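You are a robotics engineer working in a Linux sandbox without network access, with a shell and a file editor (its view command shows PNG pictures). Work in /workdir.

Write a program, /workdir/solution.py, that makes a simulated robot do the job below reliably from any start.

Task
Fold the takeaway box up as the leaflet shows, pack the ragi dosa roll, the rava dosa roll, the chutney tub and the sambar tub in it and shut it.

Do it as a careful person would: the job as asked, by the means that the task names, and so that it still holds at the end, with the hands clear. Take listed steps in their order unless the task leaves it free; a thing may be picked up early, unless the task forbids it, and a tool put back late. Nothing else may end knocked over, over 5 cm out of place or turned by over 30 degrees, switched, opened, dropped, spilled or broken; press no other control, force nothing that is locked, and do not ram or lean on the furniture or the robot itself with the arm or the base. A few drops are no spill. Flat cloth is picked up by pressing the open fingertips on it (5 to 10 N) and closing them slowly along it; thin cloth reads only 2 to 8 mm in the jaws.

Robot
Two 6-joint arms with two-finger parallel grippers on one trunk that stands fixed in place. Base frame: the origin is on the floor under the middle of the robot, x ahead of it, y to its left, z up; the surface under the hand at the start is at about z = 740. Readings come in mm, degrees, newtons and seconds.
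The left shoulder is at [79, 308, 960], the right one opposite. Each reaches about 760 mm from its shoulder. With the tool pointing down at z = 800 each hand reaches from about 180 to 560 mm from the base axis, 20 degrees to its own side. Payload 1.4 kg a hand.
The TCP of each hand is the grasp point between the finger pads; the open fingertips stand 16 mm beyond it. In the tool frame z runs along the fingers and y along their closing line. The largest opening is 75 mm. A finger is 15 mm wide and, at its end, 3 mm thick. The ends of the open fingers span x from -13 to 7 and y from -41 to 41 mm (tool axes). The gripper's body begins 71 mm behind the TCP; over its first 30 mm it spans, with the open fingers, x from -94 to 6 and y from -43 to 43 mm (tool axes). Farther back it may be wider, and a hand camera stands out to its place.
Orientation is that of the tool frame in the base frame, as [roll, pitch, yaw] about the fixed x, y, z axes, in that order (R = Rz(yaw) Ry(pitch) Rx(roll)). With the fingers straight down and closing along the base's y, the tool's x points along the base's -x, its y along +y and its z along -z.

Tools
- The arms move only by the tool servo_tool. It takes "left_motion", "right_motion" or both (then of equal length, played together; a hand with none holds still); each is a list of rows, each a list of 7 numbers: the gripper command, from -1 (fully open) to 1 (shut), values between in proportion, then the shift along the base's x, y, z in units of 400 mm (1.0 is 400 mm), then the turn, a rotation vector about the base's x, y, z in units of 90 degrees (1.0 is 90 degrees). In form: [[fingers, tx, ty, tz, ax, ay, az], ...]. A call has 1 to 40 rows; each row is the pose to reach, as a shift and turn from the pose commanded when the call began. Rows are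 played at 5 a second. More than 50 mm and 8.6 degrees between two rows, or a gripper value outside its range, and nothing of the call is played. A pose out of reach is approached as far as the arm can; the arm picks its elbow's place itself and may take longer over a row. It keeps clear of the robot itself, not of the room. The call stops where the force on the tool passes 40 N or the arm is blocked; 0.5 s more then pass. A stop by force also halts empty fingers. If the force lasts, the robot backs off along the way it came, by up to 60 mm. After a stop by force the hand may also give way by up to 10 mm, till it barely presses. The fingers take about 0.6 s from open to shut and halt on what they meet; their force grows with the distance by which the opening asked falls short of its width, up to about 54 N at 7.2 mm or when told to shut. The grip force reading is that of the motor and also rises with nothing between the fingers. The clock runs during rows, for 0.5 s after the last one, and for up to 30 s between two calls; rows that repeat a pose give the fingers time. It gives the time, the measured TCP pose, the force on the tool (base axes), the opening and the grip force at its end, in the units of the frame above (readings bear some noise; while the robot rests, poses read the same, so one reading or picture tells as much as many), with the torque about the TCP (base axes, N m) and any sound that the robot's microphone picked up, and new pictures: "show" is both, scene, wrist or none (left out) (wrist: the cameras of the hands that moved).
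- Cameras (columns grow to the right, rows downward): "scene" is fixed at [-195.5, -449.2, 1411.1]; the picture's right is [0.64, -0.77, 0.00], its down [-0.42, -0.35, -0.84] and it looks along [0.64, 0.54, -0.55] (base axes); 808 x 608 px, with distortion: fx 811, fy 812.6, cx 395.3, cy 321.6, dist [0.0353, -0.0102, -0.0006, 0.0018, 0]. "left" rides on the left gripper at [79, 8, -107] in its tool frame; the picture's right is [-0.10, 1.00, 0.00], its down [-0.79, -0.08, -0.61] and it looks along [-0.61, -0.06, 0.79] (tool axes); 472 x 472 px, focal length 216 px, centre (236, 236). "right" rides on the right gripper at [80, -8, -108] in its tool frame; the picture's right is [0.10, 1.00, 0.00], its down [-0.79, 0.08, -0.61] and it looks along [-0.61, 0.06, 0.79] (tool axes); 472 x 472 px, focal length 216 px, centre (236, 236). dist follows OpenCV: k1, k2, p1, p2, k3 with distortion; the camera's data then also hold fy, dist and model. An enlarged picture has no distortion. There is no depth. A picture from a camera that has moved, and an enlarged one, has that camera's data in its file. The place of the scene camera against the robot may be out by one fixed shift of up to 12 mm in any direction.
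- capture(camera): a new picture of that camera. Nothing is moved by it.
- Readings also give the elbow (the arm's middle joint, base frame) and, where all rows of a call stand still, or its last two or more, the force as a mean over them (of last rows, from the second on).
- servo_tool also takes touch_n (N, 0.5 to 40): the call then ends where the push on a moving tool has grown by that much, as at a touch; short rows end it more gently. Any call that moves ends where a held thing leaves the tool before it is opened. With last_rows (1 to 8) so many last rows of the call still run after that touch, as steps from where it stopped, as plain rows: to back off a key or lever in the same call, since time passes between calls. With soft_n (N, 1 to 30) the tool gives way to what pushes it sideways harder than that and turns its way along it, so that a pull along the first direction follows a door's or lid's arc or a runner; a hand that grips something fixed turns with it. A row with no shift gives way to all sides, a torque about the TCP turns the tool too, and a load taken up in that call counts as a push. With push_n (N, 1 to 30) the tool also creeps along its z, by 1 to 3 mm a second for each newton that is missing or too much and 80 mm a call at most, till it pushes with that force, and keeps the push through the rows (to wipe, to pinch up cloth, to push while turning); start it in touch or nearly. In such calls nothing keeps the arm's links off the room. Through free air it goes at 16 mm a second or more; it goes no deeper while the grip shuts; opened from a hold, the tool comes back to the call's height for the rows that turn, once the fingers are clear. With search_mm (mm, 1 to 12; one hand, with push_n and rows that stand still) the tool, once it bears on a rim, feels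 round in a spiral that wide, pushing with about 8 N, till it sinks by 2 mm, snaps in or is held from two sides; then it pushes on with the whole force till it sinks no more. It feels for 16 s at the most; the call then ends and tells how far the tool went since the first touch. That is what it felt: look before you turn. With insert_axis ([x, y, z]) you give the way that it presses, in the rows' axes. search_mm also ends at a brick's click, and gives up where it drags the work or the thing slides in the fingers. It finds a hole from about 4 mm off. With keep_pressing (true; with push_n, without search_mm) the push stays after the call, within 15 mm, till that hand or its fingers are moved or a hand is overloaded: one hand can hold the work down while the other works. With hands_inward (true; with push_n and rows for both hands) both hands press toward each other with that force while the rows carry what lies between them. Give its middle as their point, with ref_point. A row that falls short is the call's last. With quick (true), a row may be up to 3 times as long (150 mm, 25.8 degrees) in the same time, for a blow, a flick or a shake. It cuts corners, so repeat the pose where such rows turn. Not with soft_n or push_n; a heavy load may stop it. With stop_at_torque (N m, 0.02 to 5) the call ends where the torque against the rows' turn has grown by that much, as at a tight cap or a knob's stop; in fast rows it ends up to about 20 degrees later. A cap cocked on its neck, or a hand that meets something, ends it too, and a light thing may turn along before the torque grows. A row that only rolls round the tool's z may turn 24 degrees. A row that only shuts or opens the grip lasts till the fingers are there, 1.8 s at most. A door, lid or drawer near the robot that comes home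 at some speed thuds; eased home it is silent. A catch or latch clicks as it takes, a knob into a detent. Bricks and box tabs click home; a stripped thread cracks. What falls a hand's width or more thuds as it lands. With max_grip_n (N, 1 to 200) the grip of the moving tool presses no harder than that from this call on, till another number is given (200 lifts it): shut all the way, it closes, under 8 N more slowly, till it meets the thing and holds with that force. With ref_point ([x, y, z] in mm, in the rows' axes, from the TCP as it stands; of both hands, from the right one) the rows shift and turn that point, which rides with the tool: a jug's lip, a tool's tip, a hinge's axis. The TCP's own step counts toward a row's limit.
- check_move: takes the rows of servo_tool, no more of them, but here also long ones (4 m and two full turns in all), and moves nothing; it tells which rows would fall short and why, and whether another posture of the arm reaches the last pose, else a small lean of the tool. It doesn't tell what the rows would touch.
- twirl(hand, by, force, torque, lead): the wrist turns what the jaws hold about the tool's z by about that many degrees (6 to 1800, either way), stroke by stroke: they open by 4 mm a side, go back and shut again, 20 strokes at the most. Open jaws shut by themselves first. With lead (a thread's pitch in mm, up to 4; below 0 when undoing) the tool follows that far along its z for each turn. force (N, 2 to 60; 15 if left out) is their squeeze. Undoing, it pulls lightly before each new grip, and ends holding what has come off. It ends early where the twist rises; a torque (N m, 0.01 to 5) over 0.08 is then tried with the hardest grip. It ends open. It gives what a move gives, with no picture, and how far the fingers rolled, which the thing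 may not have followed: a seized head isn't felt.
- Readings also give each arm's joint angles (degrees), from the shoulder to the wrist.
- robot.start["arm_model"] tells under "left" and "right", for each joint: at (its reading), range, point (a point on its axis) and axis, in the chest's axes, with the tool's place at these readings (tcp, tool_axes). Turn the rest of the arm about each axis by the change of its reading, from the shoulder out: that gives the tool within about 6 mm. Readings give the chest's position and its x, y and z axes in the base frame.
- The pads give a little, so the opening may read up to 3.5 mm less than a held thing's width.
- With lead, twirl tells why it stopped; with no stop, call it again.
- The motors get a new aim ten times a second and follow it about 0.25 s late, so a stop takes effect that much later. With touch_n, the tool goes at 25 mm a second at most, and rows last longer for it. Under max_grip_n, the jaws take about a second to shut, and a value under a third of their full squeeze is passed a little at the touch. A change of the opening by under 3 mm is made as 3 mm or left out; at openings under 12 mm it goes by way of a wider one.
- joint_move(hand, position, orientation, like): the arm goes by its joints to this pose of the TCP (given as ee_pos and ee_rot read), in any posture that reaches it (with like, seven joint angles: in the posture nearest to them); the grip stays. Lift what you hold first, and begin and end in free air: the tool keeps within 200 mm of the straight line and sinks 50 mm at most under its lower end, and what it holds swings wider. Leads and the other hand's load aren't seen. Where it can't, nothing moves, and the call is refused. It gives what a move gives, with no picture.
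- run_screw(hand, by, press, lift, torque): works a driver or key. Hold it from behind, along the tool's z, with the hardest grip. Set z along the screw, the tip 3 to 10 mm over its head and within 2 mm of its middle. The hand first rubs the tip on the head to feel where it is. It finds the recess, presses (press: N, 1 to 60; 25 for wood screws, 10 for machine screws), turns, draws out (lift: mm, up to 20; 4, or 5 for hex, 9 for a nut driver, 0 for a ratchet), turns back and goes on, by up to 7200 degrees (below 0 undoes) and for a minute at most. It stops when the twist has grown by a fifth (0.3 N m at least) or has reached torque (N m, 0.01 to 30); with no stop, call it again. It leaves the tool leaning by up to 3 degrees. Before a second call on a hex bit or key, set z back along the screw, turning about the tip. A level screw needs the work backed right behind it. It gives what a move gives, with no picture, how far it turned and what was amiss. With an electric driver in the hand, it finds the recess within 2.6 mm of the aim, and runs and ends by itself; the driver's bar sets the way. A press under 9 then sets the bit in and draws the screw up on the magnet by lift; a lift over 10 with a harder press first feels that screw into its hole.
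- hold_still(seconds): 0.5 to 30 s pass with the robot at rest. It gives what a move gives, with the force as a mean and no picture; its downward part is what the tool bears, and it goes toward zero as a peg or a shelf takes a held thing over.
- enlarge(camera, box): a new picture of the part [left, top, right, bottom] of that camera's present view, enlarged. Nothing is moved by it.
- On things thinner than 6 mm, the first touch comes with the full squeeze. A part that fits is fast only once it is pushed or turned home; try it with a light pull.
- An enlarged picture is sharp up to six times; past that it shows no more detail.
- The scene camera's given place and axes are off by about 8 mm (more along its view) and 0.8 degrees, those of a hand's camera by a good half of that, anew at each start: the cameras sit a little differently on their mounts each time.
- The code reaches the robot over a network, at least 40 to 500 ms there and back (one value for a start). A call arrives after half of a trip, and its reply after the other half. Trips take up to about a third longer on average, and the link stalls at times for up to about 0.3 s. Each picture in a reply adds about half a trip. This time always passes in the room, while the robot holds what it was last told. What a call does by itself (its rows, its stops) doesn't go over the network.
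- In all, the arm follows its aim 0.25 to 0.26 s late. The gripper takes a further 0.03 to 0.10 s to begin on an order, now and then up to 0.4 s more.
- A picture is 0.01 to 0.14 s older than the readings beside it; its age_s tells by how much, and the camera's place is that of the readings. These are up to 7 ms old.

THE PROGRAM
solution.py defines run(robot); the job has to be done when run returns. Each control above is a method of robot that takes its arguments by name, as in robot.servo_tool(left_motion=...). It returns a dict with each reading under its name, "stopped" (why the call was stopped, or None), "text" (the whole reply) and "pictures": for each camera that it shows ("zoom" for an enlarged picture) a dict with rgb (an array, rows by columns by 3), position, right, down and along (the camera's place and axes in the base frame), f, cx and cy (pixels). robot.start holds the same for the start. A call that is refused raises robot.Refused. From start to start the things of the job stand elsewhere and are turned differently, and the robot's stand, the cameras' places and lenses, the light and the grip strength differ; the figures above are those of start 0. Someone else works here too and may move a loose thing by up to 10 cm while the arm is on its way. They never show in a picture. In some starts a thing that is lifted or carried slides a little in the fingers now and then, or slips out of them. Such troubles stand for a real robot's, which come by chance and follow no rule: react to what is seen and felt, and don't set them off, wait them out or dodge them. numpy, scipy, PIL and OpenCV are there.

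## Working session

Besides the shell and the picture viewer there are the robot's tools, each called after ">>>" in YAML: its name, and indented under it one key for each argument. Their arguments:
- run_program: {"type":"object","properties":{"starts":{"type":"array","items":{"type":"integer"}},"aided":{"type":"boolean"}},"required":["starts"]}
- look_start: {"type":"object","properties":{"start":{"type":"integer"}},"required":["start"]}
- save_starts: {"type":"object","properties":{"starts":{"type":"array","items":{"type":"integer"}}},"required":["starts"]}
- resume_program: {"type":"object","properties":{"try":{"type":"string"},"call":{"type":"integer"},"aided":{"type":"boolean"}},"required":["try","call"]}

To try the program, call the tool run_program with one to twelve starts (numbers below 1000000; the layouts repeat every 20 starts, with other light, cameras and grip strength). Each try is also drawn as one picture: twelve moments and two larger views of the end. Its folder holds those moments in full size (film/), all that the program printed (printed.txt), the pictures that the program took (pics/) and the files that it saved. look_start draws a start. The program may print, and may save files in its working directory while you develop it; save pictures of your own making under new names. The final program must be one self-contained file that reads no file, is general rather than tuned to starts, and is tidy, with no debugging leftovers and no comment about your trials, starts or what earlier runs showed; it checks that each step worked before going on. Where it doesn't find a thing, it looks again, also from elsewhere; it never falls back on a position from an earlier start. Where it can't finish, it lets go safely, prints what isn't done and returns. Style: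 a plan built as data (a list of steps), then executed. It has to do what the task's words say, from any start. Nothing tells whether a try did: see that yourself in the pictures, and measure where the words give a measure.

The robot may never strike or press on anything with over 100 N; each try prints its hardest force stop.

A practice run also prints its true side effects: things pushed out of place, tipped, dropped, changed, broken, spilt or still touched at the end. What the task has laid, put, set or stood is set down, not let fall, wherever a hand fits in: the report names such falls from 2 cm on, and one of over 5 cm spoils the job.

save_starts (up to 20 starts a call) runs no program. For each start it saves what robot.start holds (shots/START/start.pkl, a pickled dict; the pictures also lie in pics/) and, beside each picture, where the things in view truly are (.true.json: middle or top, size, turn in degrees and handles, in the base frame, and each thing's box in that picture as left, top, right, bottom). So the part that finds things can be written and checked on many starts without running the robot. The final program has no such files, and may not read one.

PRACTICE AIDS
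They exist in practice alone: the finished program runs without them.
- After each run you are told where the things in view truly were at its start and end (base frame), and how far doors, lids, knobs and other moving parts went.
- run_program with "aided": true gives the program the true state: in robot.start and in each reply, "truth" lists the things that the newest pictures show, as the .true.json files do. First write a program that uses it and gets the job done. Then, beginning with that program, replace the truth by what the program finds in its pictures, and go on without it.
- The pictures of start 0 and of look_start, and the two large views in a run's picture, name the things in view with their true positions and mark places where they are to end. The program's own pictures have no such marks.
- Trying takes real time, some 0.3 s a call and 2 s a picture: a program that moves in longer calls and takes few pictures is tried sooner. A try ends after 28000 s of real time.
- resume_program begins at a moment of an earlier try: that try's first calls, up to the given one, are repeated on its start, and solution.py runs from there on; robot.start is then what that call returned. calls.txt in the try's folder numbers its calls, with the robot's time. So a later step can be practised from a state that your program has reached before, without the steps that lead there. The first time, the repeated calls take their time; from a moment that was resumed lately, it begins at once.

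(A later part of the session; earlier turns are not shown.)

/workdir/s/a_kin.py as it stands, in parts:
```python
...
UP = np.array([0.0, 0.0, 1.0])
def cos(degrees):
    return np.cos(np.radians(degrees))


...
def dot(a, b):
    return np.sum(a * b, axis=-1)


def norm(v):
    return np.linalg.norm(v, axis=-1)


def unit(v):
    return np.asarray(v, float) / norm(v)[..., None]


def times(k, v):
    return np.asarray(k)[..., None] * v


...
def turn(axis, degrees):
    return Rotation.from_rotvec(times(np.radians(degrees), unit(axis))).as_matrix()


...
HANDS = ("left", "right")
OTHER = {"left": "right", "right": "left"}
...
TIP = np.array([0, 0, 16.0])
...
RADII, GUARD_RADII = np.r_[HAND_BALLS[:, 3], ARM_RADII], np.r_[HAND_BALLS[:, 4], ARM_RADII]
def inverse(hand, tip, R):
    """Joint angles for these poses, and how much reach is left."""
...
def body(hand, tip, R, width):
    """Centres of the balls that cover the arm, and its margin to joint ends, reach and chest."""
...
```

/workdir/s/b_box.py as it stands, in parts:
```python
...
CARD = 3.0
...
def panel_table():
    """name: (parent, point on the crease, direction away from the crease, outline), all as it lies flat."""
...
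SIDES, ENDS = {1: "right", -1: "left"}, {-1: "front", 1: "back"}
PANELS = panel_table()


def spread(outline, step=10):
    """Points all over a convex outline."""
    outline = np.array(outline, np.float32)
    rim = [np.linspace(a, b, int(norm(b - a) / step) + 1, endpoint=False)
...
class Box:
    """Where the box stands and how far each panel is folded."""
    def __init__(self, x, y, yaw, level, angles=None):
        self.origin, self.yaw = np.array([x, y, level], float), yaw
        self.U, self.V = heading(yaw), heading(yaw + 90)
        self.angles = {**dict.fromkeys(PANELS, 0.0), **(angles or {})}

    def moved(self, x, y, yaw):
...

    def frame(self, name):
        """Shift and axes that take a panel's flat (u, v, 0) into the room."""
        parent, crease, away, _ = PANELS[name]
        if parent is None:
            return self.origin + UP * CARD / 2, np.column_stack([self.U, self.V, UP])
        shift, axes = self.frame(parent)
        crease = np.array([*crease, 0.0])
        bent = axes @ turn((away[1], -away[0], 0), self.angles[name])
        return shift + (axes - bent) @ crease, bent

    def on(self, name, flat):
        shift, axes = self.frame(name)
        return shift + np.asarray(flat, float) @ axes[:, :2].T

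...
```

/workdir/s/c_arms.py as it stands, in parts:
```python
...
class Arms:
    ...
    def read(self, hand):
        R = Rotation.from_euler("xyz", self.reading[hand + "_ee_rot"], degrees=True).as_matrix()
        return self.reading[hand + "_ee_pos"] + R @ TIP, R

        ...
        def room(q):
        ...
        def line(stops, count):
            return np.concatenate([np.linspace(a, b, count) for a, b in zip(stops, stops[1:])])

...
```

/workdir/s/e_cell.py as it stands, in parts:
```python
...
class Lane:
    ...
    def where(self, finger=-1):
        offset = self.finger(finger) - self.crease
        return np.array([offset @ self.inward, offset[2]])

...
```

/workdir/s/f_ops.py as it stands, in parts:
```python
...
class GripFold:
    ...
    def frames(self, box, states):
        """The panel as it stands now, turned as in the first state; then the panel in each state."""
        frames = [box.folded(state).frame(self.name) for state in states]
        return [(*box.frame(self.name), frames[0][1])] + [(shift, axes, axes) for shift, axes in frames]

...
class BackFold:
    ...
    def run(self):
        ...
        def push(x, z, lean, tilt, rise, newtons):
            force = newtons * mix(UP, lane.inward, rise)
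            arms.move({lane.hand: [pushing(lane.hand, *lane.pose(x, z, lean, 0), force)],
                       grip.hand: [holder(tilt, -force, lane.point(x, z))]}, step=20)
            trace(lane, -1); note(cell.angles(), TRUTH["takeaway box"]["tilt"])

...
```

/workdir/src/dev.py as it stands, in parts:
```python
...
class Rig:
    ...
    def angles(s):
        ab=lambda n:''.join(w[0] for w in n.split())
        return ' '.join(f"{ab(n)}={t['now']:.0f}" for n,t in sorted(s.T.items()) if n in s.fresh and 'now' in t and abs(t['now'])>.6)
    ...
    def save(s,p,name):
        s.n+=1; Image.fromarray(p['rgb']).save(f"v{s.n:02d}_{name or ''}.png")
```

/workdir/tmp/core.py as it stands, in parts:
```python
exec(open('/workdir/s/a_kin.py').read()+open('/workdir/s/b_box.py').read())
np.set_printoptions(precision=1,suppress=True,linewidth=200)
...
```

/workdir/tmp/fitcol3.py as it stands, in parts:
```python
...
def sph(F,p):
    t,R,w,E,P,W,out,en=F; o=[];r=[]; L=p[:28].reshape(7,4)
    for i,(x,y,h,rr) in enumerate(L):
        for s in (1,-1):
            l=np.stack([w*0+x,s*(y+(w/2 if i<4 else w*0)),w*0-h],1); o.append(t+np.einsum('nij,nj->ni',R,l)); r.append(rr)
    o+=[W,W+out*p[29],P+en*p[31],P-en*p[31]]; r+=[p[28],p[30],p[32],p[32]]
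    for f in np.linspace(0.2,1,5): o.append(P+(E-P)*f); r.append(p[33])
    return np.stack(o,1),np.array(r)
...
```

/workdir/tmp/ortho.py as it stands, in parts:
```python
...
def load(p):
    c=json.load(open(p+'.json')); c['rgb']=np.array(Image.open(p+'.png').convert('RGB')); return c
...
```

```bash
cd /workdir; cat tmp/m.py; python3 - <<'E'
import pickle,glob,numpy as np
from PIL import Image, ImageDraw
fs=sorted(glob.glob('runs/0[56]*/shot*.pkl'))
S=[(f,pickle.load(open(f,'rb'))) for f in fs]
from collections import Counter
print(Counter((f.split('/')[1][:3],s['tag']) for f,s in S))
sel=[(f,s) for f,s in S if f.split('/')[1][:3]=='054' and s['camera']!='scene'][:24:2]+[(f,s) for f,s in S if f.split('/')[1][:3] in('058',) and s['camera']!='scene'][::3][:8]
W=320; o=Image.new('RGB',(W*5,W*4))
for i,(f,s) in enumerate(sel[:20]):
    im=Image.fromarray(s['picture']['rgb']).resize((W,W)); ImageDraw.Draw(im).text((2,2),f[5:8]+f[-7:-4]+s['tag']+s['camera'],fill='cyan'); o.paste(im,(W*(i%5),W*(i//5)))
o.save('tmp/m.png')
print({k:(v if k!='rgb' else v.shape) for k,v in sel[0][1]['picture'].items()})
E
```

```text
import sys,glob
from PIL import Image,ImageDraw
# usage: m.py cols width files...
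cols=int(sys.argv[1]);w=int(sys.argv[2]);fs=sys.argv[3:]
ims=[Image.open(f).convert('RGB') for f in fs]
ims=[i.resize((w,int(w*i.size[1]/i.size[0])),Image.LANCZOS) for i in ims]
h=max(i.size[1] for i in ims)
W=Image.new('RGB',(cols*w,h*((len(ims)+cols-1)//cols)))
for k,i in enumerate(ims):
    ImageDraw.Draw(i).text((3,3),fs[k].split('/')[-1],fill=(0,255,255)); W.paste(i,(k%cols*w,k//cols*h))
W.save('/workdir/tmp/m.png')
Counter({('054', 'survey'): 30, ('054', 'confirm'): 24, ('058', 'survey'): 16, ('058', 'confirm'): 11, ('056', 'survey'): 10, ('059', 'survey'): 10, ('056', 'confirm'): 8, ('064', 'survey'): 8, ('059', 'confirm'): 6, ('063', 'survey'): 4, ('065', 'survey'): 4, ('067', 'survey'): 4, ('055', 'confirm'): 3, ('057', 'confirm'): 3, ('052', 'survey'): 2, ('052', 'confirm'): 2, ('053', 'survey'): 2, ('053', 'confirm'): 2, ('055', 'survey'): 2, ('057', 'survey'): 2, ('061', 'survey'): 2, ('062', 'survey'): 2, ('066', 'survey'): 2, ('052', 'start'): 1, ('053', 'start'): 1, ('054', 'start'): 1, ('055', 'start'): 1, ('056', 'start'): 1, ('057', 'start'): 1, ('058', 'start'): 1, ('059', 'start'): 1, ('063', 'confirm'): 1, ('064', 'confirm'): 1})
{'position': array([ 368.8,  167. , 1008.4]), 'right': array([ 0.1008,  0.8613, -0.4981]), 'down': array([0.835 , 0.199 , 0.5131]), 'along': array([ 0.5409, -0.4676, -0.6991]), 'f': 215.7, 'cx': 236.0, 'cy': 236.0, 'age_s': 0.132, 'rgb': (472, 472, 3)}
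```

View /workdir/tmp/m.png

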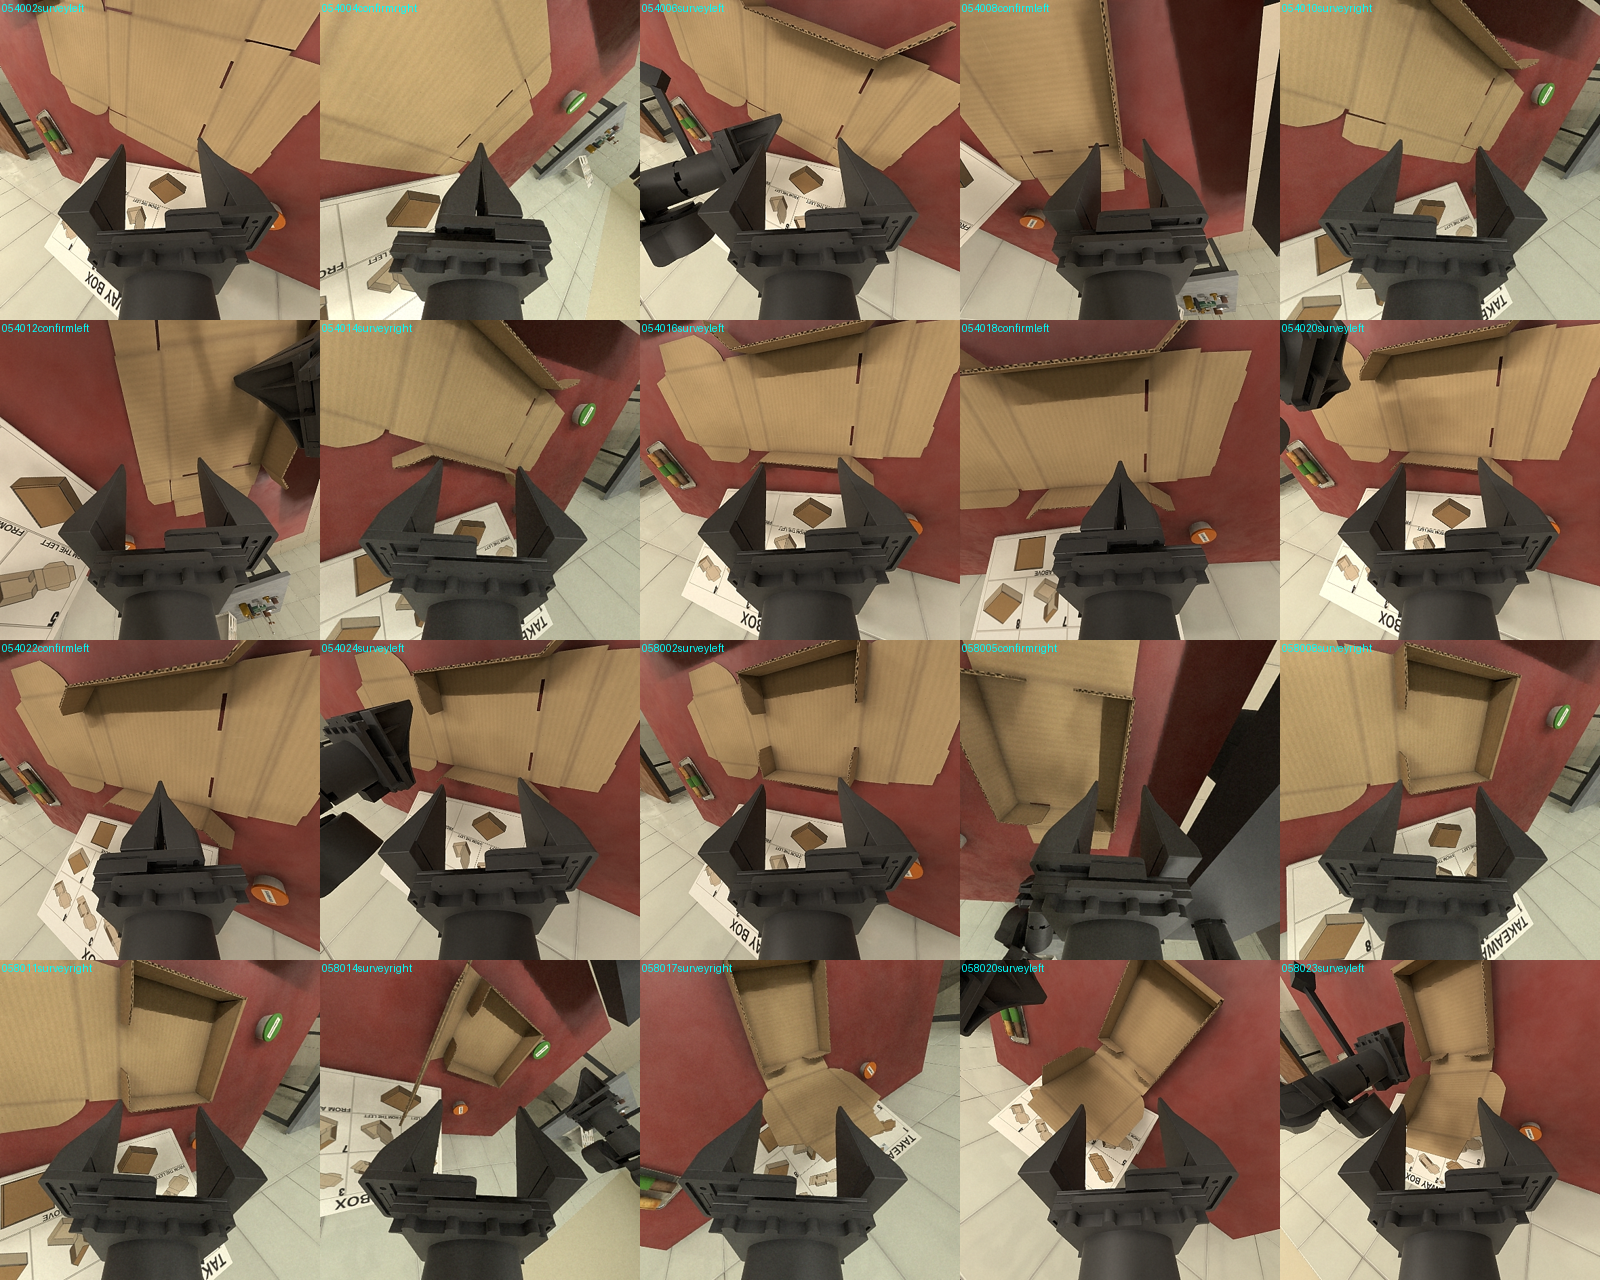

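```bash
cd /workdir; python3 - <<'E'
import pickle,glob,numpy as np,cv2
from PIL import Image
ims=[]
for i in range(20):
    s=pickle.load(open(f'shots/{i}/start.pkl','rb')); P=s['pictures']
    if i<2: print({c:[k for k in p] for c,p in P.items()})
    o=[]
    for h in('left','right'):
        im=P[h]['rgb'].astype(float); g=im[400:460,200:290].reshape(-1,3).mean(0)
        from scipy.spatial.transform import Rotation
        R=Rotation.from_euler('xyz',s[h+'_ee_rot'],degrees=True).as_matrix()
        o.append(f"f{P[h]['f']:.0f} {'D' if 'dist' in P[h] else ''} grip{g.round().astype(int)} at{(R.T@(P[h]['position']-s[h+'_ee_pos'])).round().astype(int)}")
    if i%3==0: print(i,*o)
    ims.append(cv2.resize(P['left' if i%2 else 'right']['rgb'],(300,300),interpolation=cv2.INTER_AREA))
Image.fromarray(np.vstack([np.hstack(ims[k:k+5]) for k in range(0,20,5)])).save('tmp/m.png')
E
```

```text
{'scene': ['position', 'right', 'down', 'along', 'f', 'cx', 'cy', 'fy', 'dist', 'model', 'age_s', 'rgb'], 'right': ['position', 'right', 'down', 'along', 'f', 'cx', 'cy', 'age_s', 'rgb'], 'left': ['position', 'right', 'down', 'along', 'f', 'cx', 'cy', 'age_s', 'rgb']}
0 f216  grip[73 67 54] at[  78    7 -107] f216  grip[65 65 58] at[  80   -7 -108]
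{'scene': ['position', 'right', 'down', 'along', 'f', 'cx', 'cy', 'fy', 'dist', 'model', 'age_s', 'rgb'], 'right': ['position', 'right', 'down', 'along', 'f', 'cx', 'cy', 'age_s', 'rgb'], 'left': ['position', 'right', 'down', 'along', 'f', 'cx', 'cy', 'age_s', 'rgb']}
3 f216  grip[54 49 44] at[  80    6 -108] f216  grip[48 49 46] at[  80   -7 -108]
6 f216  grip[53 52 49] at[  81    7 -109] f216  grip[68 67 62] at[  79   -7 -108]
9 f216  grip[55 51 46] at[  78    6 -107] f216  grip[67 63 58] at[  80   -7 -108]
12 f216  grip[54 48 44] at[  79    9 -108] f216  grip[51 45 39] at[  80   -8 -108]
15 f216  grip[51 53 50] at[  79    8 -108] f216  grip[64 63 58] at[  81   -8 -107]
18 f216  grip[59 61 60] at[  79    9 -109] f216  grip[53 53 49] at[  80   -9 -108]
```

View /workdir/tmp/m.png

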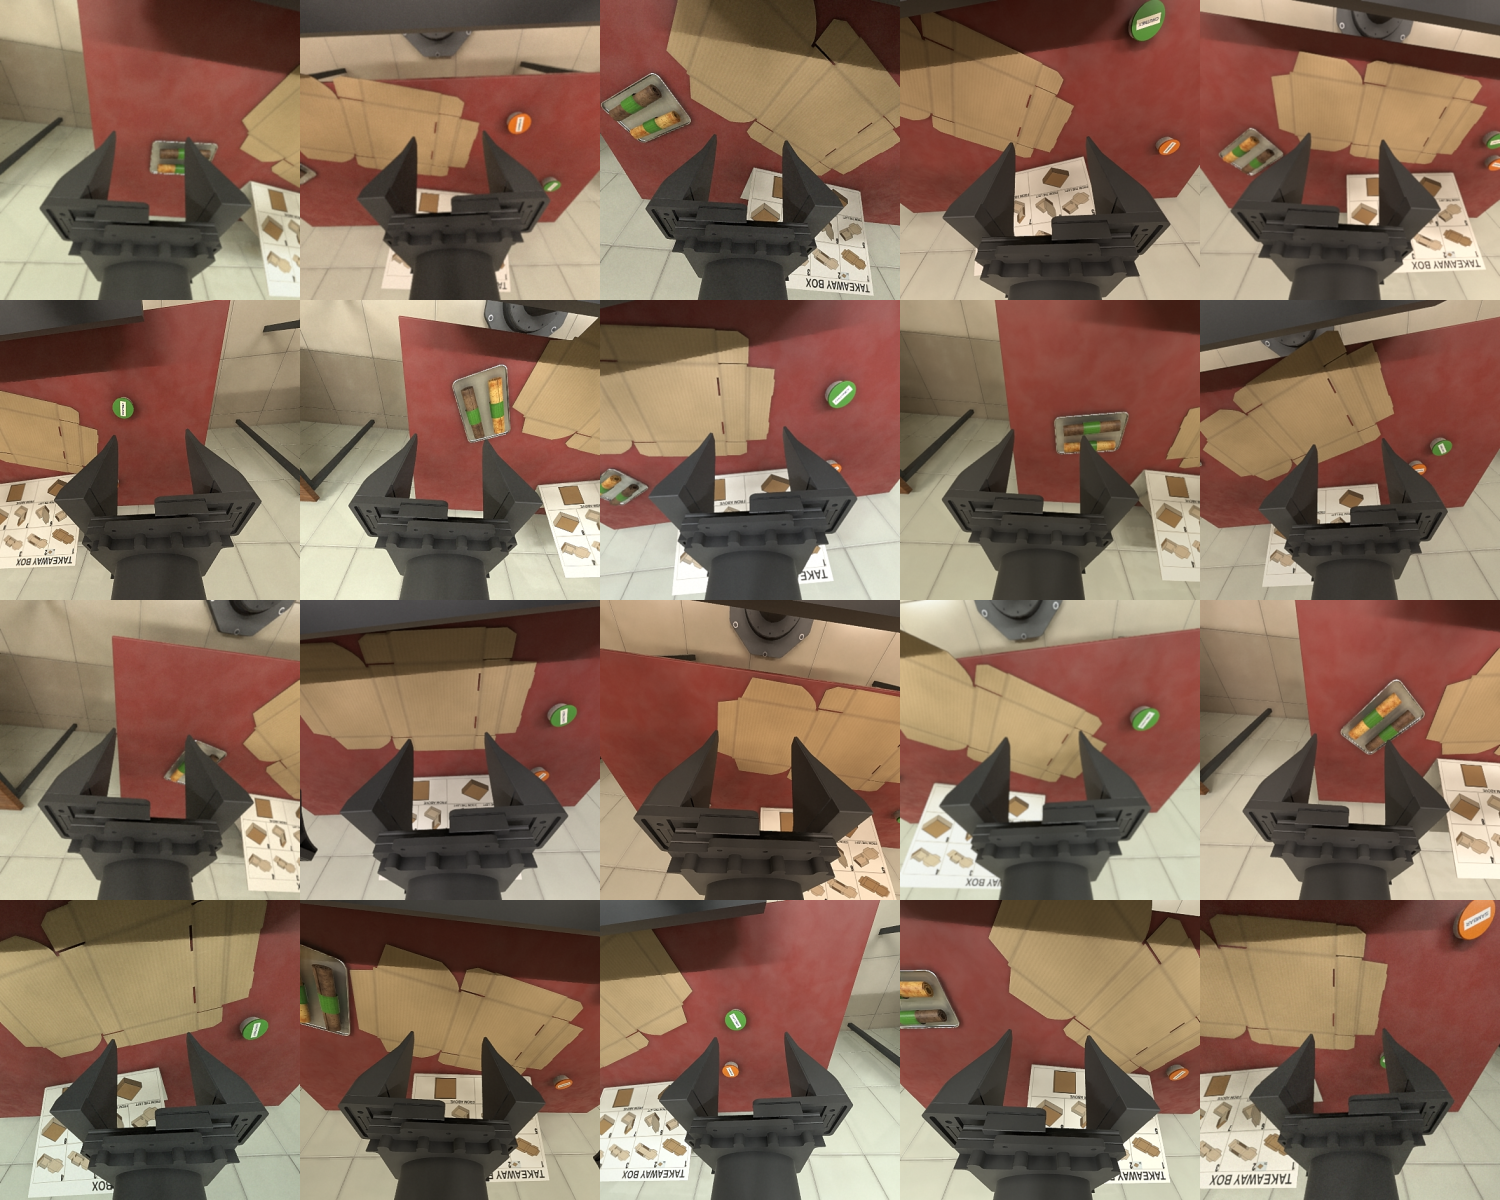

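```bash
cd /workdir; cat > tmp/col.py <<'E'
import pickle,numpy as np,cv2
from PIL import Image
from scipy.spatial.transform import Rotation
H=np.zeros((400,500)); tips=[]
for i in range(20):
    s=pickle.load(open(f'shots/{i}/start.pkl','rb'))
    for h in('left','right'):
        p=s['pictures'][h]; im=cv2.GaussianBlur(p['rgb'].astype(np.float32),(0,0),0.8); L=np.log(im+4)
        g=np.median(L[330:460,190:290].reshape(-1,3),0); L=L-(g-g.mean())
        a,b,l=L[...,0]-L[...,1],L[...,1]-L[...,2],L.max(-1)
        H+=np.histogram2d(b.ravel(),a.ravel(),bins=(400,500),range=((-.4,1.2),(-.6,1.4)))[0]
        m=((np.hypot(a,b)<.22)&(l<np.log(105))).astype(np.uint8); m[:170]=0
        n,lab=cv2.connectedComponents(cv2.morphologyEx(m,cv2.MORPH_OPEN,np.ones((2,2)))); m=lab==np.bincount(lab[330:460,190:290].ravel())[1:].argmax()+1
        R=Rotation.from_euler('xyz',s[h+'_ee_rot'],degrees=True).as_matrix(); A=np.array([p['right'],p['down'],p['along']])
        o=[]
        for y in(-39,39):
            c=A@(s[h+'_ee_pos']+R@[7,y,16]-p['position']); e=236+p['f']*c[:2]/c[2]; x0=int(e[0])-28
            ys,xs=np.nonzero(m[:,x0:x0+56]); k=ys<=ys.min()+1; o+=[xs[k].mean()+x0+.5-e[0],ys.min()-e[1]]
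        tips.append(o)
np.set_printoptions(precision=1,suppress=True)
T=np.array(tips); print(e,T[0::2].mean(0),T[1::2].mean(0),T.std(0),np.abs(T).max(0))
im=cv2.applyColorMap(np.clip(np.log1p(H)*28,0,255).astype(np.uint8),cv2.COLORMAP_INFERNO)[::-1,:,::-1].copy()
for a in np.arange(-.4,1.4,.2): x=int((a+.6)*250); cv2.line(im,(x,0),(x,399),(70,70,70)); cv2.putText(im,f'{a:.1f}',(x,395),0,.35,(0,255,255))
for b in np.arange(-.2,1.2,.2): y=399-int((b+.4)*250); cv2.line(im,(0,y),(499,y),(70,70,70)); cv2.putText(im,f'{b:.1f}',(0,y),0,.35,(0,255,255))
Image.fromarray(im).resize((750,600)).save('tmp/m.png')
E
python3 tmp/col.py
```

```text
[295.9 214.3] [-0.4  6.4 -0.1  6.4] [0.5 4.5 1.9 4.3] [5.2 4.7 5.1 4.5] [12.6 17.6 14.4 17.8]
```

View /workdir/tmp/m.png

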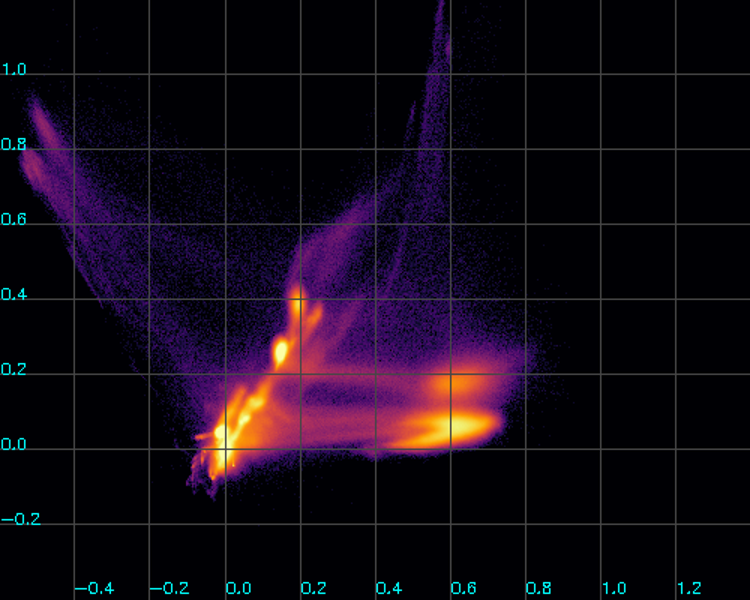

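```bash
cd /workdir; cat > s/d_eyes.py <<'E'

# ------------------------------------------------------------------ seeing

TABLE = 740.0
CAMERA = np.array([79.5, 0, -107.5])  # in the tool's frame
FINGERTIPS = np.array([[2.5, -39, 16], [2.5, 39, 16]])  # as that camera sees the open fingers end
NAMES = list(PANELS)
PARENTS = [NAMES.index(panel[0]) if panel[0] else 0 for panel in PANELS.values()]


def ramp(value, low, high):
    return np.clip((value - low) / (high - low), 0, 1)


def edge_table():
    """Points along the panels' edges, and the half planes that bound each panel."""
    points, fences = [], np.zeros((len(NAMES), 6, 3))
    for index, (parent, crease, away, outline) in enumerate(PANELS.values()):
        outline = np.array(outline, float)
        for k, (a, b) in enumerate(zip(outline, np.roll(outline, -1, axis=0))):
            out = unit((b - a)[::-1] * [1, -1])
            out *= np.sign(out @ (a - outline.mean(axis=0)))
            fences[index, k] = *out, out @ a
            if parent is None or abs((a - crease) @ away) + abs((b - crease) @ away) > 1:
                count = int(norm(b - a) / 8)
                points += [(index, *(a + (b - a) * (i + 0.5) / count), *unit(b - a)) for i in range(count)]
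    points = np.array(points)
    return points[:, 0].astype(int), points[:, 1:3], points[:, 3:], fences


EDGE_PANEL, EDGE_POINT, EDGE_WAY, FENCES = edge_table()
HANGS_ON = np.eye(len(NAMES), dtype=bool)
for child, parent in enumerate(PARENTS):
    HANGS_ON[child] |= HANGS_ON[parent]


def sample(image, pixels):
    pixels = np.asarray(pixels, np.float32) - 0.5
    return cv2.remap(image, pixels.reshape(len(pixels), -1, 2), None, cv2.INTER_LINEAR).reshape(pixels.shape[:-1])


class View:
    """A picture from a hand's camera, sorted by colour, with the place from which it was taken."""

    def __init__(self, picture, tip, R):
        self.f, self.centre = picture["f"], np.array([picture["cx"], picture["cy"]], float)
        rgb = picture["rgb"].astype(np.float32)
        if picture.get("dist") is not None:
            lens = np.array([[self.f, 0, picture["cx"]], [0, picture.get("fy", self.f), picture["cy"]], [0, 0, 1]])
            rgb = cv2.undistort(rgb, lens, np.array(picture["dist"], float))
        self.tip, self.R, self.error = tip, R, np.zeros(6)
        self.read_eye, self.read_axes = picture["position"], np.array([picture[k] for k in ("right", "down", "along")])
        light = np.log(cv2.GaussianBlur(rgb, (0, 0), 0.8) + 4)
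        grey = np.median(light[330:460, 190:290], axis=(0, 1))
        light -= grey - grey.mean()
        self.red, self.yellow = light[..., 0] - light[..., 1], light[..., 1] - light[..., 2]
        self.bright = light.max(axis=-1)
        self.dark = (np.hypot(self.red, self.yellow - 0.03) < 0.19) & (self.bright < np.log(105))
        shade = ramp(self.bright, np.log(150), np.log(100))
        self.card = (ramp(self.yellow - 0.09 * shade, 0.15, 0.22) * ramp(self.red - 0.3 * self.yellow, 0.42, 0.2)
                     * ramp(self.red, -0.08, 0.06))
        self.table = (self.red > 0.4) & (self.yellow < 0.5 * self.red)
        self.slopes = [cv2.Sobel(self.bright, -1, dx, 1 - dx) / 8 for dx in (1, 0)]
        self.hide(cv2.morphologyEx(self.dark.astype(np.uint8), cv2.MORPH_OPEN, np.ones((3, 3))))
        self.shift(np.zeros(6))

    def hide(self, mask):
        self.hidden = mask
        self.clear = 1 - cv2.dilate(mask, np.ones((7, 7))).astype(np.float32)

    def hide_balls(self, balls):
        mask = self.hidden.copy()
        for pixel, depth, radius in zip(*self.project(balls), RADII):
            if depth > radius:
                cv2.circle(mask, tuple(pixel.astype(int).tolist()), int((radius + 6) * self.f / depth), 1, -1)
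        self.hide(mask)

    def shift(self, change):
        """Correct the hand's pose: a turn about its fingertips (degrees) and a shift."""
        self.error = self.error + change
        spin = Rotation.from_rotvec(self.error[:3], degrees=True).as_matrix()
        self.eye, self.axes = self.tip + self.error[3:] + spin @ (self.read_eye - self.tip), self.read_axes @ spin.T

    def project(self, points):
        seen = (points - self.eye) @ self.axes.T
        return self.centre + self.f * seen[..., :2] / np.maximum(seen[..., 2:], 1), seen[..., 2]

    def rays(self, pixels):
        return (pixels - self.centre) / self.f @ self.axes[:2] + self.axes[2]

    def on_plane(self, pixels, height):
        rays = self.rays(pixels)
        return self.eye + times((height - self.eye[2]) / np.minimum(rays[..., 2], -1e-3), rays)

    def mount(self):
        """How far the camera sits from its given place, told by where the open fingertips show."""
        lines, sums = [], []
        for fingertip in self.tip + (FINGERTIPS - TIP) @ self.R.T:
            left, top = self.project(fingertip)[0].astype(int) - 26
            rows, columns = np.nonzero(self.hidden[top:top + 52, left:left + 52])
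            if not len(rows) or rows.min() == 0:
                return None
            rows, columns = np.nonzero(self.dark[top + rows.min() - 2:top + 52, left:left + 52]) + np.array([[rows.min() - 2], [0]])
            ray = unit(self.rays(np.array([left + columns[rows <= rows.min() + 1].mean() + 0.5, top + rows.min()])))
            lines.append(np.eye(3) - np.outer(ray, ray))
            sums.append(lines[-1] @ (fingertip - self.eye))
        return self.R.T @ np.linalg.solve(sum(lines), sum(sums))

    def cast(self, shifts, axes, pixels):
        """Which panel each pixel shows (-1 for none), and at what depth."""
        eye = np.einsum("pk,pkj->pj", self.eye - shifts, axes)[:, None]
        rays = self.rays(pixels) @ axes
        depth = -eye[..., 2] / (rays[..., 2] + 1e-9)
        flat = eye[..., :2] + times(depth, rays[..., :2])
        inside = (flat @ np.swapaxes(FENCES[..., :2], 1, 2) <= FENCES[:, None, :, 2] + 1).all(axis=-1)
        depth = np.where(inside & (depth > 0), depth, 1e6)
        return np.where(depth.min(axis=0) < 1e6, depth.argmin(axis=0), -1), depth.min(axis=0)

    def edges(self, shifts, axes):
        """The box's edges that should show: panel, point, pixel, direction across, and whether it is an outline."""
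        panel = EDGE_PANEL
        points = shifts[panel] + np.einsum("nij,nj->ni", axes[panel, :, :2], EDGE_POINT)
        pixels, depth = self.project(points)
        keep = (depth > 30) & (np.abs(pixels - self.centre) < self.centre - 4).all(axis=1)
        keep &= sample(self.clear, pixels) > 0.5
        panel, points, pixels, depth = panel[keep], points[keep], pixels[keep], depth[keep]
        ways = np.einsum("nij,nj->ni", axes[panel, :, :2], EDGE_WAY[keep])
        across = unit((self.project(points + ways)[0] - pixels + 1e-9)[:, ::-1] * [1, -1])
        shown, reach = self.cast(shifts, axes, np.concatenate([pixels, pixels + 3 * across, pixels - 3 * across]))
        (_, ahead, behind), (nearest, far_ahead, far_behind) = shown.reshape(3, -1), reach.reshape(3, -1)
        outline = (ahead < 0) != (behind < 0)
        tilt = np.abs(dot(axes[ahead, :, 2], axes[behind, :, 2]))
        step = np.maximum(np.minimum(far_ahead, far_behind) - depth, (ahead != behind) * np.abs(far_ahead - far_behind) - 8)
        keep = (nearest > depth - 4) & (outline | (tilt < cos(30)) | (step > 6))
        across *= np.where(behind < 0, -1, 1)[:, None]
        faces = axes[panel, :, 2] * CARD / 2
        points = points + times(outline * np.sign(dot(self.project(points + faces)[0] - pixels, across)), faces)
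        return panel[keep], points[keep], self.project(points[keep])[0], across[keep], outline[keep]

    def contrast(self, pixels, across, outline, reach):
        """How much each edge shows at each whole offset within reach."""
        if not len(pixels):
            return np.zeros((0, 2 * reach + 1))
        line = pixels[:, None] + np.arange(-reach - 3, reach + 4)[:, None] * across[:, None]
        slope = np.abs(sum(sample(image, line) * across[:, k:k + 1] for k, image in enumerate(self.slopes)))
        crease = np.tanh(cv2.filter2D(slope, -1, np.array([[1, 2, 3, 2, 1]]) / 9) / 0.05)
        card = sample(self.card, line)
        rim = cv2.filter2D(card, -1, np.array([[1, 2, 3, 0, -3, -2, -1]]) / 6)
        inner = crease * cv2.filter2D(card, -1, np.ones((1, 7)) / 7)
        return (np.where(outline[:, None], rim, inner) * sample(self.clear, line))[:, 3:-3]

    def cover(self, shifts, axes):
        """The box's silhouette, at a quarter of the size."""
        mask = np.zeros(np.array(self.card.shape) // 4, np.uint8)
        for shift, frame, panel in zip(shifts, axes, PANELS.values()):
            pixels, depth = self.project(shift + np.array(panel[3]) @ frame[:, :2].T)
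            if depth.min() > 5:
                cv2.fillConvexPoly(mask, (pixels.clip(-8000, 8000) * 4 - 8).astype(np.int32), 1, shift=4)
        return mask

    def votes(self):
        """For each pixel of the small picture: 1 for card, -1 for something else, 0 where the robot is."""
        return cv2.resize((2 * self.card - 1) * (1 - self.hidden), np.array(self.card.shape) // 4, interpolation=cv2.INTER_AREA)


def refine(box, views, reaches, slack, trusted=NAMES):
    """Move the box, its creases and the cameras till the model's edges lie on those in the pictures.

    slack: how far each crease may be from the angle it has now.
    """
    start = np.r_[box.origin[:2], box.yaw, [box.angles[name] for name in NAMES]]
    spreads = np.r_[40, 40, 15, [slack.get(name, 0.7) for name in NAMES], np.tile(HAND_ERROR, len(views))]
    now, used = start.copy(), np.isin(NAMES, trusted)
    for reach in reaches:
        shifts, axes = box.frames()
        hinges = np.array([(*crease, 0) for _, crease, _, _ in PANELS.values()])
        hinges = shifts + np.einsum("pij,pj->pi", axes, hinges)
        lines = np.einsum("pij,pj->pi", axes, np.array([(away[1], -away[0], 0) for _, _, away, _ in PANELS.values()]))
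        lines[0] = 0
        normal = np.diag(spreads ** -2)
        pull = -np.concatenate([now - start] + [view.error for view in views]) / spreads ** 2
        for k, view in enumerate(views):
            panel, points, pixels, across, outline = view.edges(shifts, axes)
            contrast = view.contrast(pixels, across, outline, reach)
            offsets = np.arange(-reach, reach + 1)
            peak = np.argmax(contrast * (1 - 0.5 * np.abs(offsets) / reach), axis=1)
            near = np.maximum(contrast - 0.5 * contrast.max(axis=1, initial=0)[:, None], 0) * (np.abs(offsets - offsets[peak, None]) <= 2)
            miss = near @ offsets / (near.sum(axis=1) + 1e-6)
            weight = ramp(contrast[np.arange(len(peak)), peak], 0.25, 0.7) * used[panel] * np.where(outline, 1, 0.4 * (reach < 9))
            weight /= (1 + (3 * miss / reach) ** 2) * (2 + reach / 3) ** 2
            depth = view.project(points)[1]
            gain = times(view.f / depth, across @ view.axes[:2] - times(dot(across, pixels - view.centre) / view.f, view.axes[2]))
            J = np.zeros((len(panel), len(spreads)))
            J[:, :2], J[:, 2] = gain[:, :2], np.radians(np.cross(points - box.origin, gain)[:, 2])
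            J[:, 3:len(now)] = np.radians(dot(np.cross(points[:, None] - hinges, gain[:, None]), lines)) * HANGS_ON[panel]
            J[:, len(now) + 6 * k:][:, :6] = -np.c_[np.radians(np.cross(points - view.tip, gain)), gain]
            normal += J.T @ times(weight, J)
            pull += J.T @ (weight * miss)
        change = np.linalg.solve(normal, pull)
        now += change[:len(now)]
        for view, part in zip(views, change[len(now):].reshape(-1, 6)):
            view.shift(part)
        box = Box(*now[:3], box.origin[2], dict(zip(NAMES, now[3:])))
    return box


HAND_ERROR = np.array([2.5, 2.5, 2.5, 4, 4, 4])
E
python3 - <<'E'
s=open('/workdir/s/b_box.py').read()
i=s.index("    def frame(self, name):"); j=s.index("    def on(self, name, flat):")
s=s[:i]+'''    def frames(self):
        """For each panel, the shift and axes that take its flat (u, v, 0) into the room."""
        if self.cache is None:
            bends = turn(CREASE_LINES, [self.angles[name] for name in NAMES])
            shifts, axes = [self.origin + UP * CARD / 2], [np.column_stack([self.U, self.V, UP])]
            for parent, crease, bend in zip(PARENTS[1:], CREASES[1:], bends[1:]):
                axes.append(axes[parent] @ bend)
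                shifts.append(shifts[parent] + (axes[parent] - axes[-1]) @ crease)
            self.cache = np.array(shifts), np.array(axes)
        return self.cache

    def frame(self, name):
        return [part[NAMES.index(name)] for part in self.frames()]

'''+s[j:]
s=s.replace("        self.angles = {**dict.fromkeys(PANELS, 0.0), **(angles or {})}\n","        self.angles, self.cache = {**dict.fromkeys(PANELS, 0.0), **(angles or {})}, None\n")
s=s.replace("PANELS = panel_table()\n","""PANELS = panel_table()
NAMES = list(PANELS)
PARENTS = [NAMES.index(parent or "base") for parent, _, _, _ in PANELS.values()]
CREASES = np.array([(*crease, 0.0) for _, crease, _, _ in PANELS.values()])
CREASE_LINES = np.array([(away[1], -away[0], 0.0) for _, _, away, _ in PANELS.values()])
""")
open('/workdir/s/b_box.py','w').write(s)
s=open('/workdir/s/d_eyes.py').read()
s=s.replace('''NAMES = list(PANELS)
PARENTS = [NAMES.index(panel[0]) if panel[0] else 0 for panel in PANELS.values()]
''','')
s=s.replace('''        hinges = np.array([(*crease, 0) for _, crease, _, _ in PANELS.values()])
        hinges = shifts + np.einsum("pij,pj->pi", axes, hinges)
        lines = np.einsum("pij,pj->pi", axes, np.array([(away[1], -away[0], 0) for _, _, away, _ in PANELS.values()]))
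''','''        hinges, lines = shifts + np.einsum("pij,pj->pi", axes, CREASES), np.einsum("pij,pj->pi", axes, CREASE_LINES)
''')
open('/workdir/s/d_eyes.py','w').write(s)
E
cat > tmp/vis.py <<'E'
import sys,pickle,glob,time
for f in ('a_kin','b_box','c_arms','d_eyes'): exec(open(f'/workdir/s/{f}.py').read())
from PIL import Image,ImageDraw
np.set_printoptions(precision=1,suppress=True,linewidth=200)
def hand_pose(r,h):
    R=Rotation.from_euler('xyz',r[h+'_ee_rot'],degrees=True).as_matrix(); return r[h+'_ee_pos']+R@TIP,R
def true_box(T):
    b=T['takeaway box']; return Box(*b['centre'][:2],b['yaw'],740,{n:t['now'] for n,t in T.items() if 'now' in t})
def draw(v,box,rgb,text='',W=472):
    im=Image.fromarray(rgb).resize((W,W),Image.LANCZOS); d=ImageDraw.Draw(im); k=W/472
    p,pts,px,ac,ol=v.edges(*box.frames())
    for q,o in zip(px*k,ol): d.ellipse([q[0]-1,q[1]-1,q[0]+.5,q[1]+.5],fill='cyan' if o else 'blue')
    d.text((2,2),text,fill='white'); return im
def sheet(ims,cols,crop=1.0):
    w,h=ims[0].width,int(ims[0].height*crop); o=Image.new('RGB',(w*cols,h*((len(ims)+cols-1)//cols)))
    for i,im in enumerate(ims): o.paste(im.crop((0,0,w,h)),(w*(i%cols),h*(i//cols)))
    o.save('/workdir/tmp/m.png')
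E
cat > tmp/v1.py <<'E'
exec(open('/workdir/tmp/vis.py').read())
HAND_ERROR[:]=[4,4,4,15,15,15]
S=[(f,pickle.load(open(f,'rb'))) for f in sorted(glob.glob('runs/054*/shot*.pkl')+glob.glob('runs/058*/shot*.pkl'))]
S=[(f,s) for f,s in S if s['camera']!='scene']
M={h:[] for h in HANDS}; V=[]
for f,s in S:
    h=s['camera']; v=View(s['picture'],*hand_pose(s['reading'],h)); V.append(v)
    if s['reading'][h+'_width']>73:
        m=v.mount()
        if m is not None: M[h].append(m)
for h in HANDS: print(h,len(M[h]),np.median(M[h],0),np.std(M[h],0))
src=open('/workdir/s/d_eyes.py').read(); i=src.index('def refine'); exec(src[i:src.index('HAND_ERROR = ')].replace('np.r_[40, 40, 15,','np.r_[.01,.01,.01,'))
ims=[]; out=[]; t=time.time()
for (f,s),v in zip(S,V):
    h=s['camera']; v.read_eye=v.read_eye+v.R@np.median(M[h],0); v.shift(np.zeros(6))
    o=OTHER[h]; v.hide_balls(body(o,*hand_pose(s['reading'],o),s['reading'][o+'_width'])[0])
    b=refine(true_box(s['known']),[v],(24,16,12,8,5,4,3),{})
    out.append((h,s['tag'],v.tip,v.R,v.error.copy())); ims.append(draw(v,b,s['picture']['rgb'],f[5:8]+f[-7:-4]+str(v.error),400))
print(time.time()-t,len(S))
for h in HANDS:
    for k,(hh,tag,tip,R,e) in enumerate(out):
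        if hh==h and (tag=='confirm' or k%8<2): print(h[0],tag[0],np.degrees(inverse(h,tip,R)[0]).round().astype(int),e,'tool',R.T@e[:3])
pickle.dump(out,open('tmp/err5.pkl','wb')); sheet(ims[::5][:16],4,0.66)
E
python3 tmp/v1.py
```

```text
left 22 [-2.6  0.3 -1.3] [0.6 0.4 0.5]
right 23 [-4.5 -0.2  2.5] [3.1 1.  3.5]
1.7593793869018555 81
l s [-15  42  68  67 -30 -14] [ 0.1  1.  -0.1 -3.6  3.7  3.3] tool [-0.1  0.9 -0.4]
l c [ -29    7  128   36    1 -100] [ 0.5  0.5  0.  -5.2  0.7  1.8] tool [-0.6 -0.3  0. ]
l c [ -30   20  112   48    0 -101] [ 0.1  0.9 -1.  -9.   1.1  7.5] tool [-0.9  0.2  1. ]
l c [-29  59  47  82  -1 -99] [ 0.8  1.8 -0.6  1.6 -3.1  0.8] tool [-2.  -0.2  0.6]
l c [-33  41  77  58 -14  75] [ 1.3  0.8 -0.2  6.6  9.9  7.2] tool [ 1.2  1.  -0.1]
l c [-32  42  77  61   0 -32] [ 0.5  1.  -0.1 -5.5  3.2  2.7] tool [-0.5  1.   0. ]
l c [-21  33  98  38 -26 -24] [ 0.5  0.9 -0.6 -4.9  4.8  3.5] tool [-0.5  1.1  0.1]
l c [-22  32  99  38 -26 -24] [ 0.5  1.  -0.1 -5.   5.   3.7] tool [-0.5  0.9 -0.4]
l c [-39  15 121  44   0  25] [ 0.4 -0.1  0.3 -7.1  7.3  2.2] tool [-0.3  0.4 -0.3]
l c [-23  14 123  43   0 -88] [-0.1 -0.2  0.7 -7.2 -0.5  2.1] tool [ 0.2  0.  -0.7]
l c [-54  34  90  56   0  36] [ 2.4 -1.8  0.2 -5.8  9.4  0.1] tool [-1.8  2.4 -0.2]
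l c [-24  44  75  60   0 105] [ 0.4  2.1 -0.3  6.1  5.5  4.9] tool [ 1.9 -1.   0.3]
l s [-16  36  79  62 -29 -16] [-0.   0.4 -0.8 -5.7  3.5  5.5] tool [-0.   0.7  0.5]
l c [ 15  44 101  53 -48  22] [-0.6  0.1 -0.2 -0.1  4.8  6.3] tool [0.6 0.3 0. ]
l c [-56  33  91  55   0  33] [ 2.5 -2.3 -0.7 -5.7  9.2 -2.5] tool [-2.3  2.5  0.7]
l s [-11  23  92  58 -19 -13] [ 0.3  0.  -0.7 -8.   1.5  4.5] tool [-0.3  0.3  0.7]
l c [-14  26 104  50   0 -14] [ 0.   0.5  0.1 -6.2 -0.1  4.8] tool [-0.   0.5 -0.1]
l c [ 15  43 100  53 -48  22] [-0.5  0.1 -0.2 -0.5  5.6  7.2] tool [0.5 0.2 0.1]
l c [-54  32  93  55   0  33] [ 2.8 -2.9 -0.5 -5.4  8.9 -3.9] tool [-3.   2.6  0.5]
l c [-16  31  95  54   0 -16] [ 0.4  1.   0.3 -6.2  0.9  6.9] tool [-0.4  1.  -0.3]
l s [-11  17  77  75 -28 -15] [-0.1  1.2 -0.5 -4.3  4.6  3. ] tool [ 0.1  1.3 -0.2]
l c [-20  43  75  62   0  69] [-0.3  0.3 -0.3 -0.   5.9  9.3] tool [ 0.3 -0.3  0.3]
l c [-30  20 117  20 -34  16] [ 1.2  1.5 -1.5 -6.2 12.8  2.8] tool [1.  2.2 0.1]
l s [-13  30  61  76 -27 -44] [-0.4  1.6 -0.4 -3.9  3.2  3.2] tool [-0.4  1.5 -0.5]
l c [-16  41  50  79 -15  62] [ -3.5   1.2  -1.2  -1.6  21.9 -14.6] tool [ 2.1 -3.2  0.4]
r s [19 45 64 66 29 19] [-2.6  1.   1.8 -2.9 -5.4  0.6] tool [ 2.6  1.8 -0.9]
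r c [30 43 84 31 34 13] [-3.   0.3  1.4 -3.9 -9.1 -5.4] tool [ 2.2  2.2 -0.9]
r s [28 31 86 52 28 29] [-2.9  1.3  1.5 -2.3 -5.7 -0.8] tool [ 3.   1.8 -0.4]
r c [ 63  24 110  22 -15 -33] [ -3.8  -1.9   0.3   0.3 -14.6   1.4] tool [ 1.4  3.3 -2.2]
r c [ 44  20 115  46   0 -17] [ -2.6  -0.8   1.7   0.2 -12.3   2.1] tool [ 1.9  1.9 -1.7]
r c [ 30  18 116  45   0  88] [-2.1  0.7  1.5 -3.8 -1.4  1.8] tool [ 1.7 -1.4 -1.5]
r c [  28   52   62   66    0 -102] [-1.8  2.6  2.6 10.3 -3.8  1.1] tool [-3.1 -0.2 -2.6]
r c [36 46 70 63  0 36] [-2.6  0.8  2.3 -3.6 -6.   3. ] tool [ 2.6  0.9 -2.3]
r c [ 26  29 104  26  35 -20] [ -2.9   0.4   1.1  -2.2 -10.4  -1.6] tool [ 1.   2.9 -0.6]
r c [ 29  22 116  18  14  62] [-3.   0.4  1.2 -4.  -3.7 -4.1] tool [ 2.8 -0.4 -1.6]
r c [ 58  38  84  58   0 -32] [ -2.9  -2.2   1.5   2.9 -11.1   0.5] tool [ 2.2  2.9 -1.5]
r c [ 33  29 101  37   7  63] [-6.1  0.4  1.3 -5.3 -0.3 -8.6] tool [ 5.5 -2.3 -1.9]
r c [ 58  37  85  58   0 -32] [-2.9 -2.5  1.5  2.3 -7.6 -0. ] tool [ 2.5  2.9 -1.5]
r c [ 33  29 101  37   7  63] [-4.8  0.1  1.8 -4.9 -1.2 -5.3] tool [ 4.2 -1.7 -2.3]
r c [ 11  46  42  79  25 -66] [ -1.4   1.2   1.7   0.2 -16.8   0.3] tool [-1.6  1.5 -1.1]
r s [12 29 62 77 28 42] [-1.9  1.7  2.1 -3.6 -3.8 -0.1] tool [ 2.7  1.5 -1.1]
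r c [30 35 88 56  0 40] [-1.8  0.8  2.5 -3.3 -7.1  1.7] tool [ 1.9  0.5 -2.5]
r c [ 38  12 124  29  -2  97] [-1.8  1.9  1.4 -1.9 -5.4  0.5] tool [ 2.5 -0.2 -1.5]
r s [17 19 74 72 26 22] [-2.6  2.1  1.2 -5.9 -6.7  2.6] tool [ 2.6  2.4 -0.3]
```

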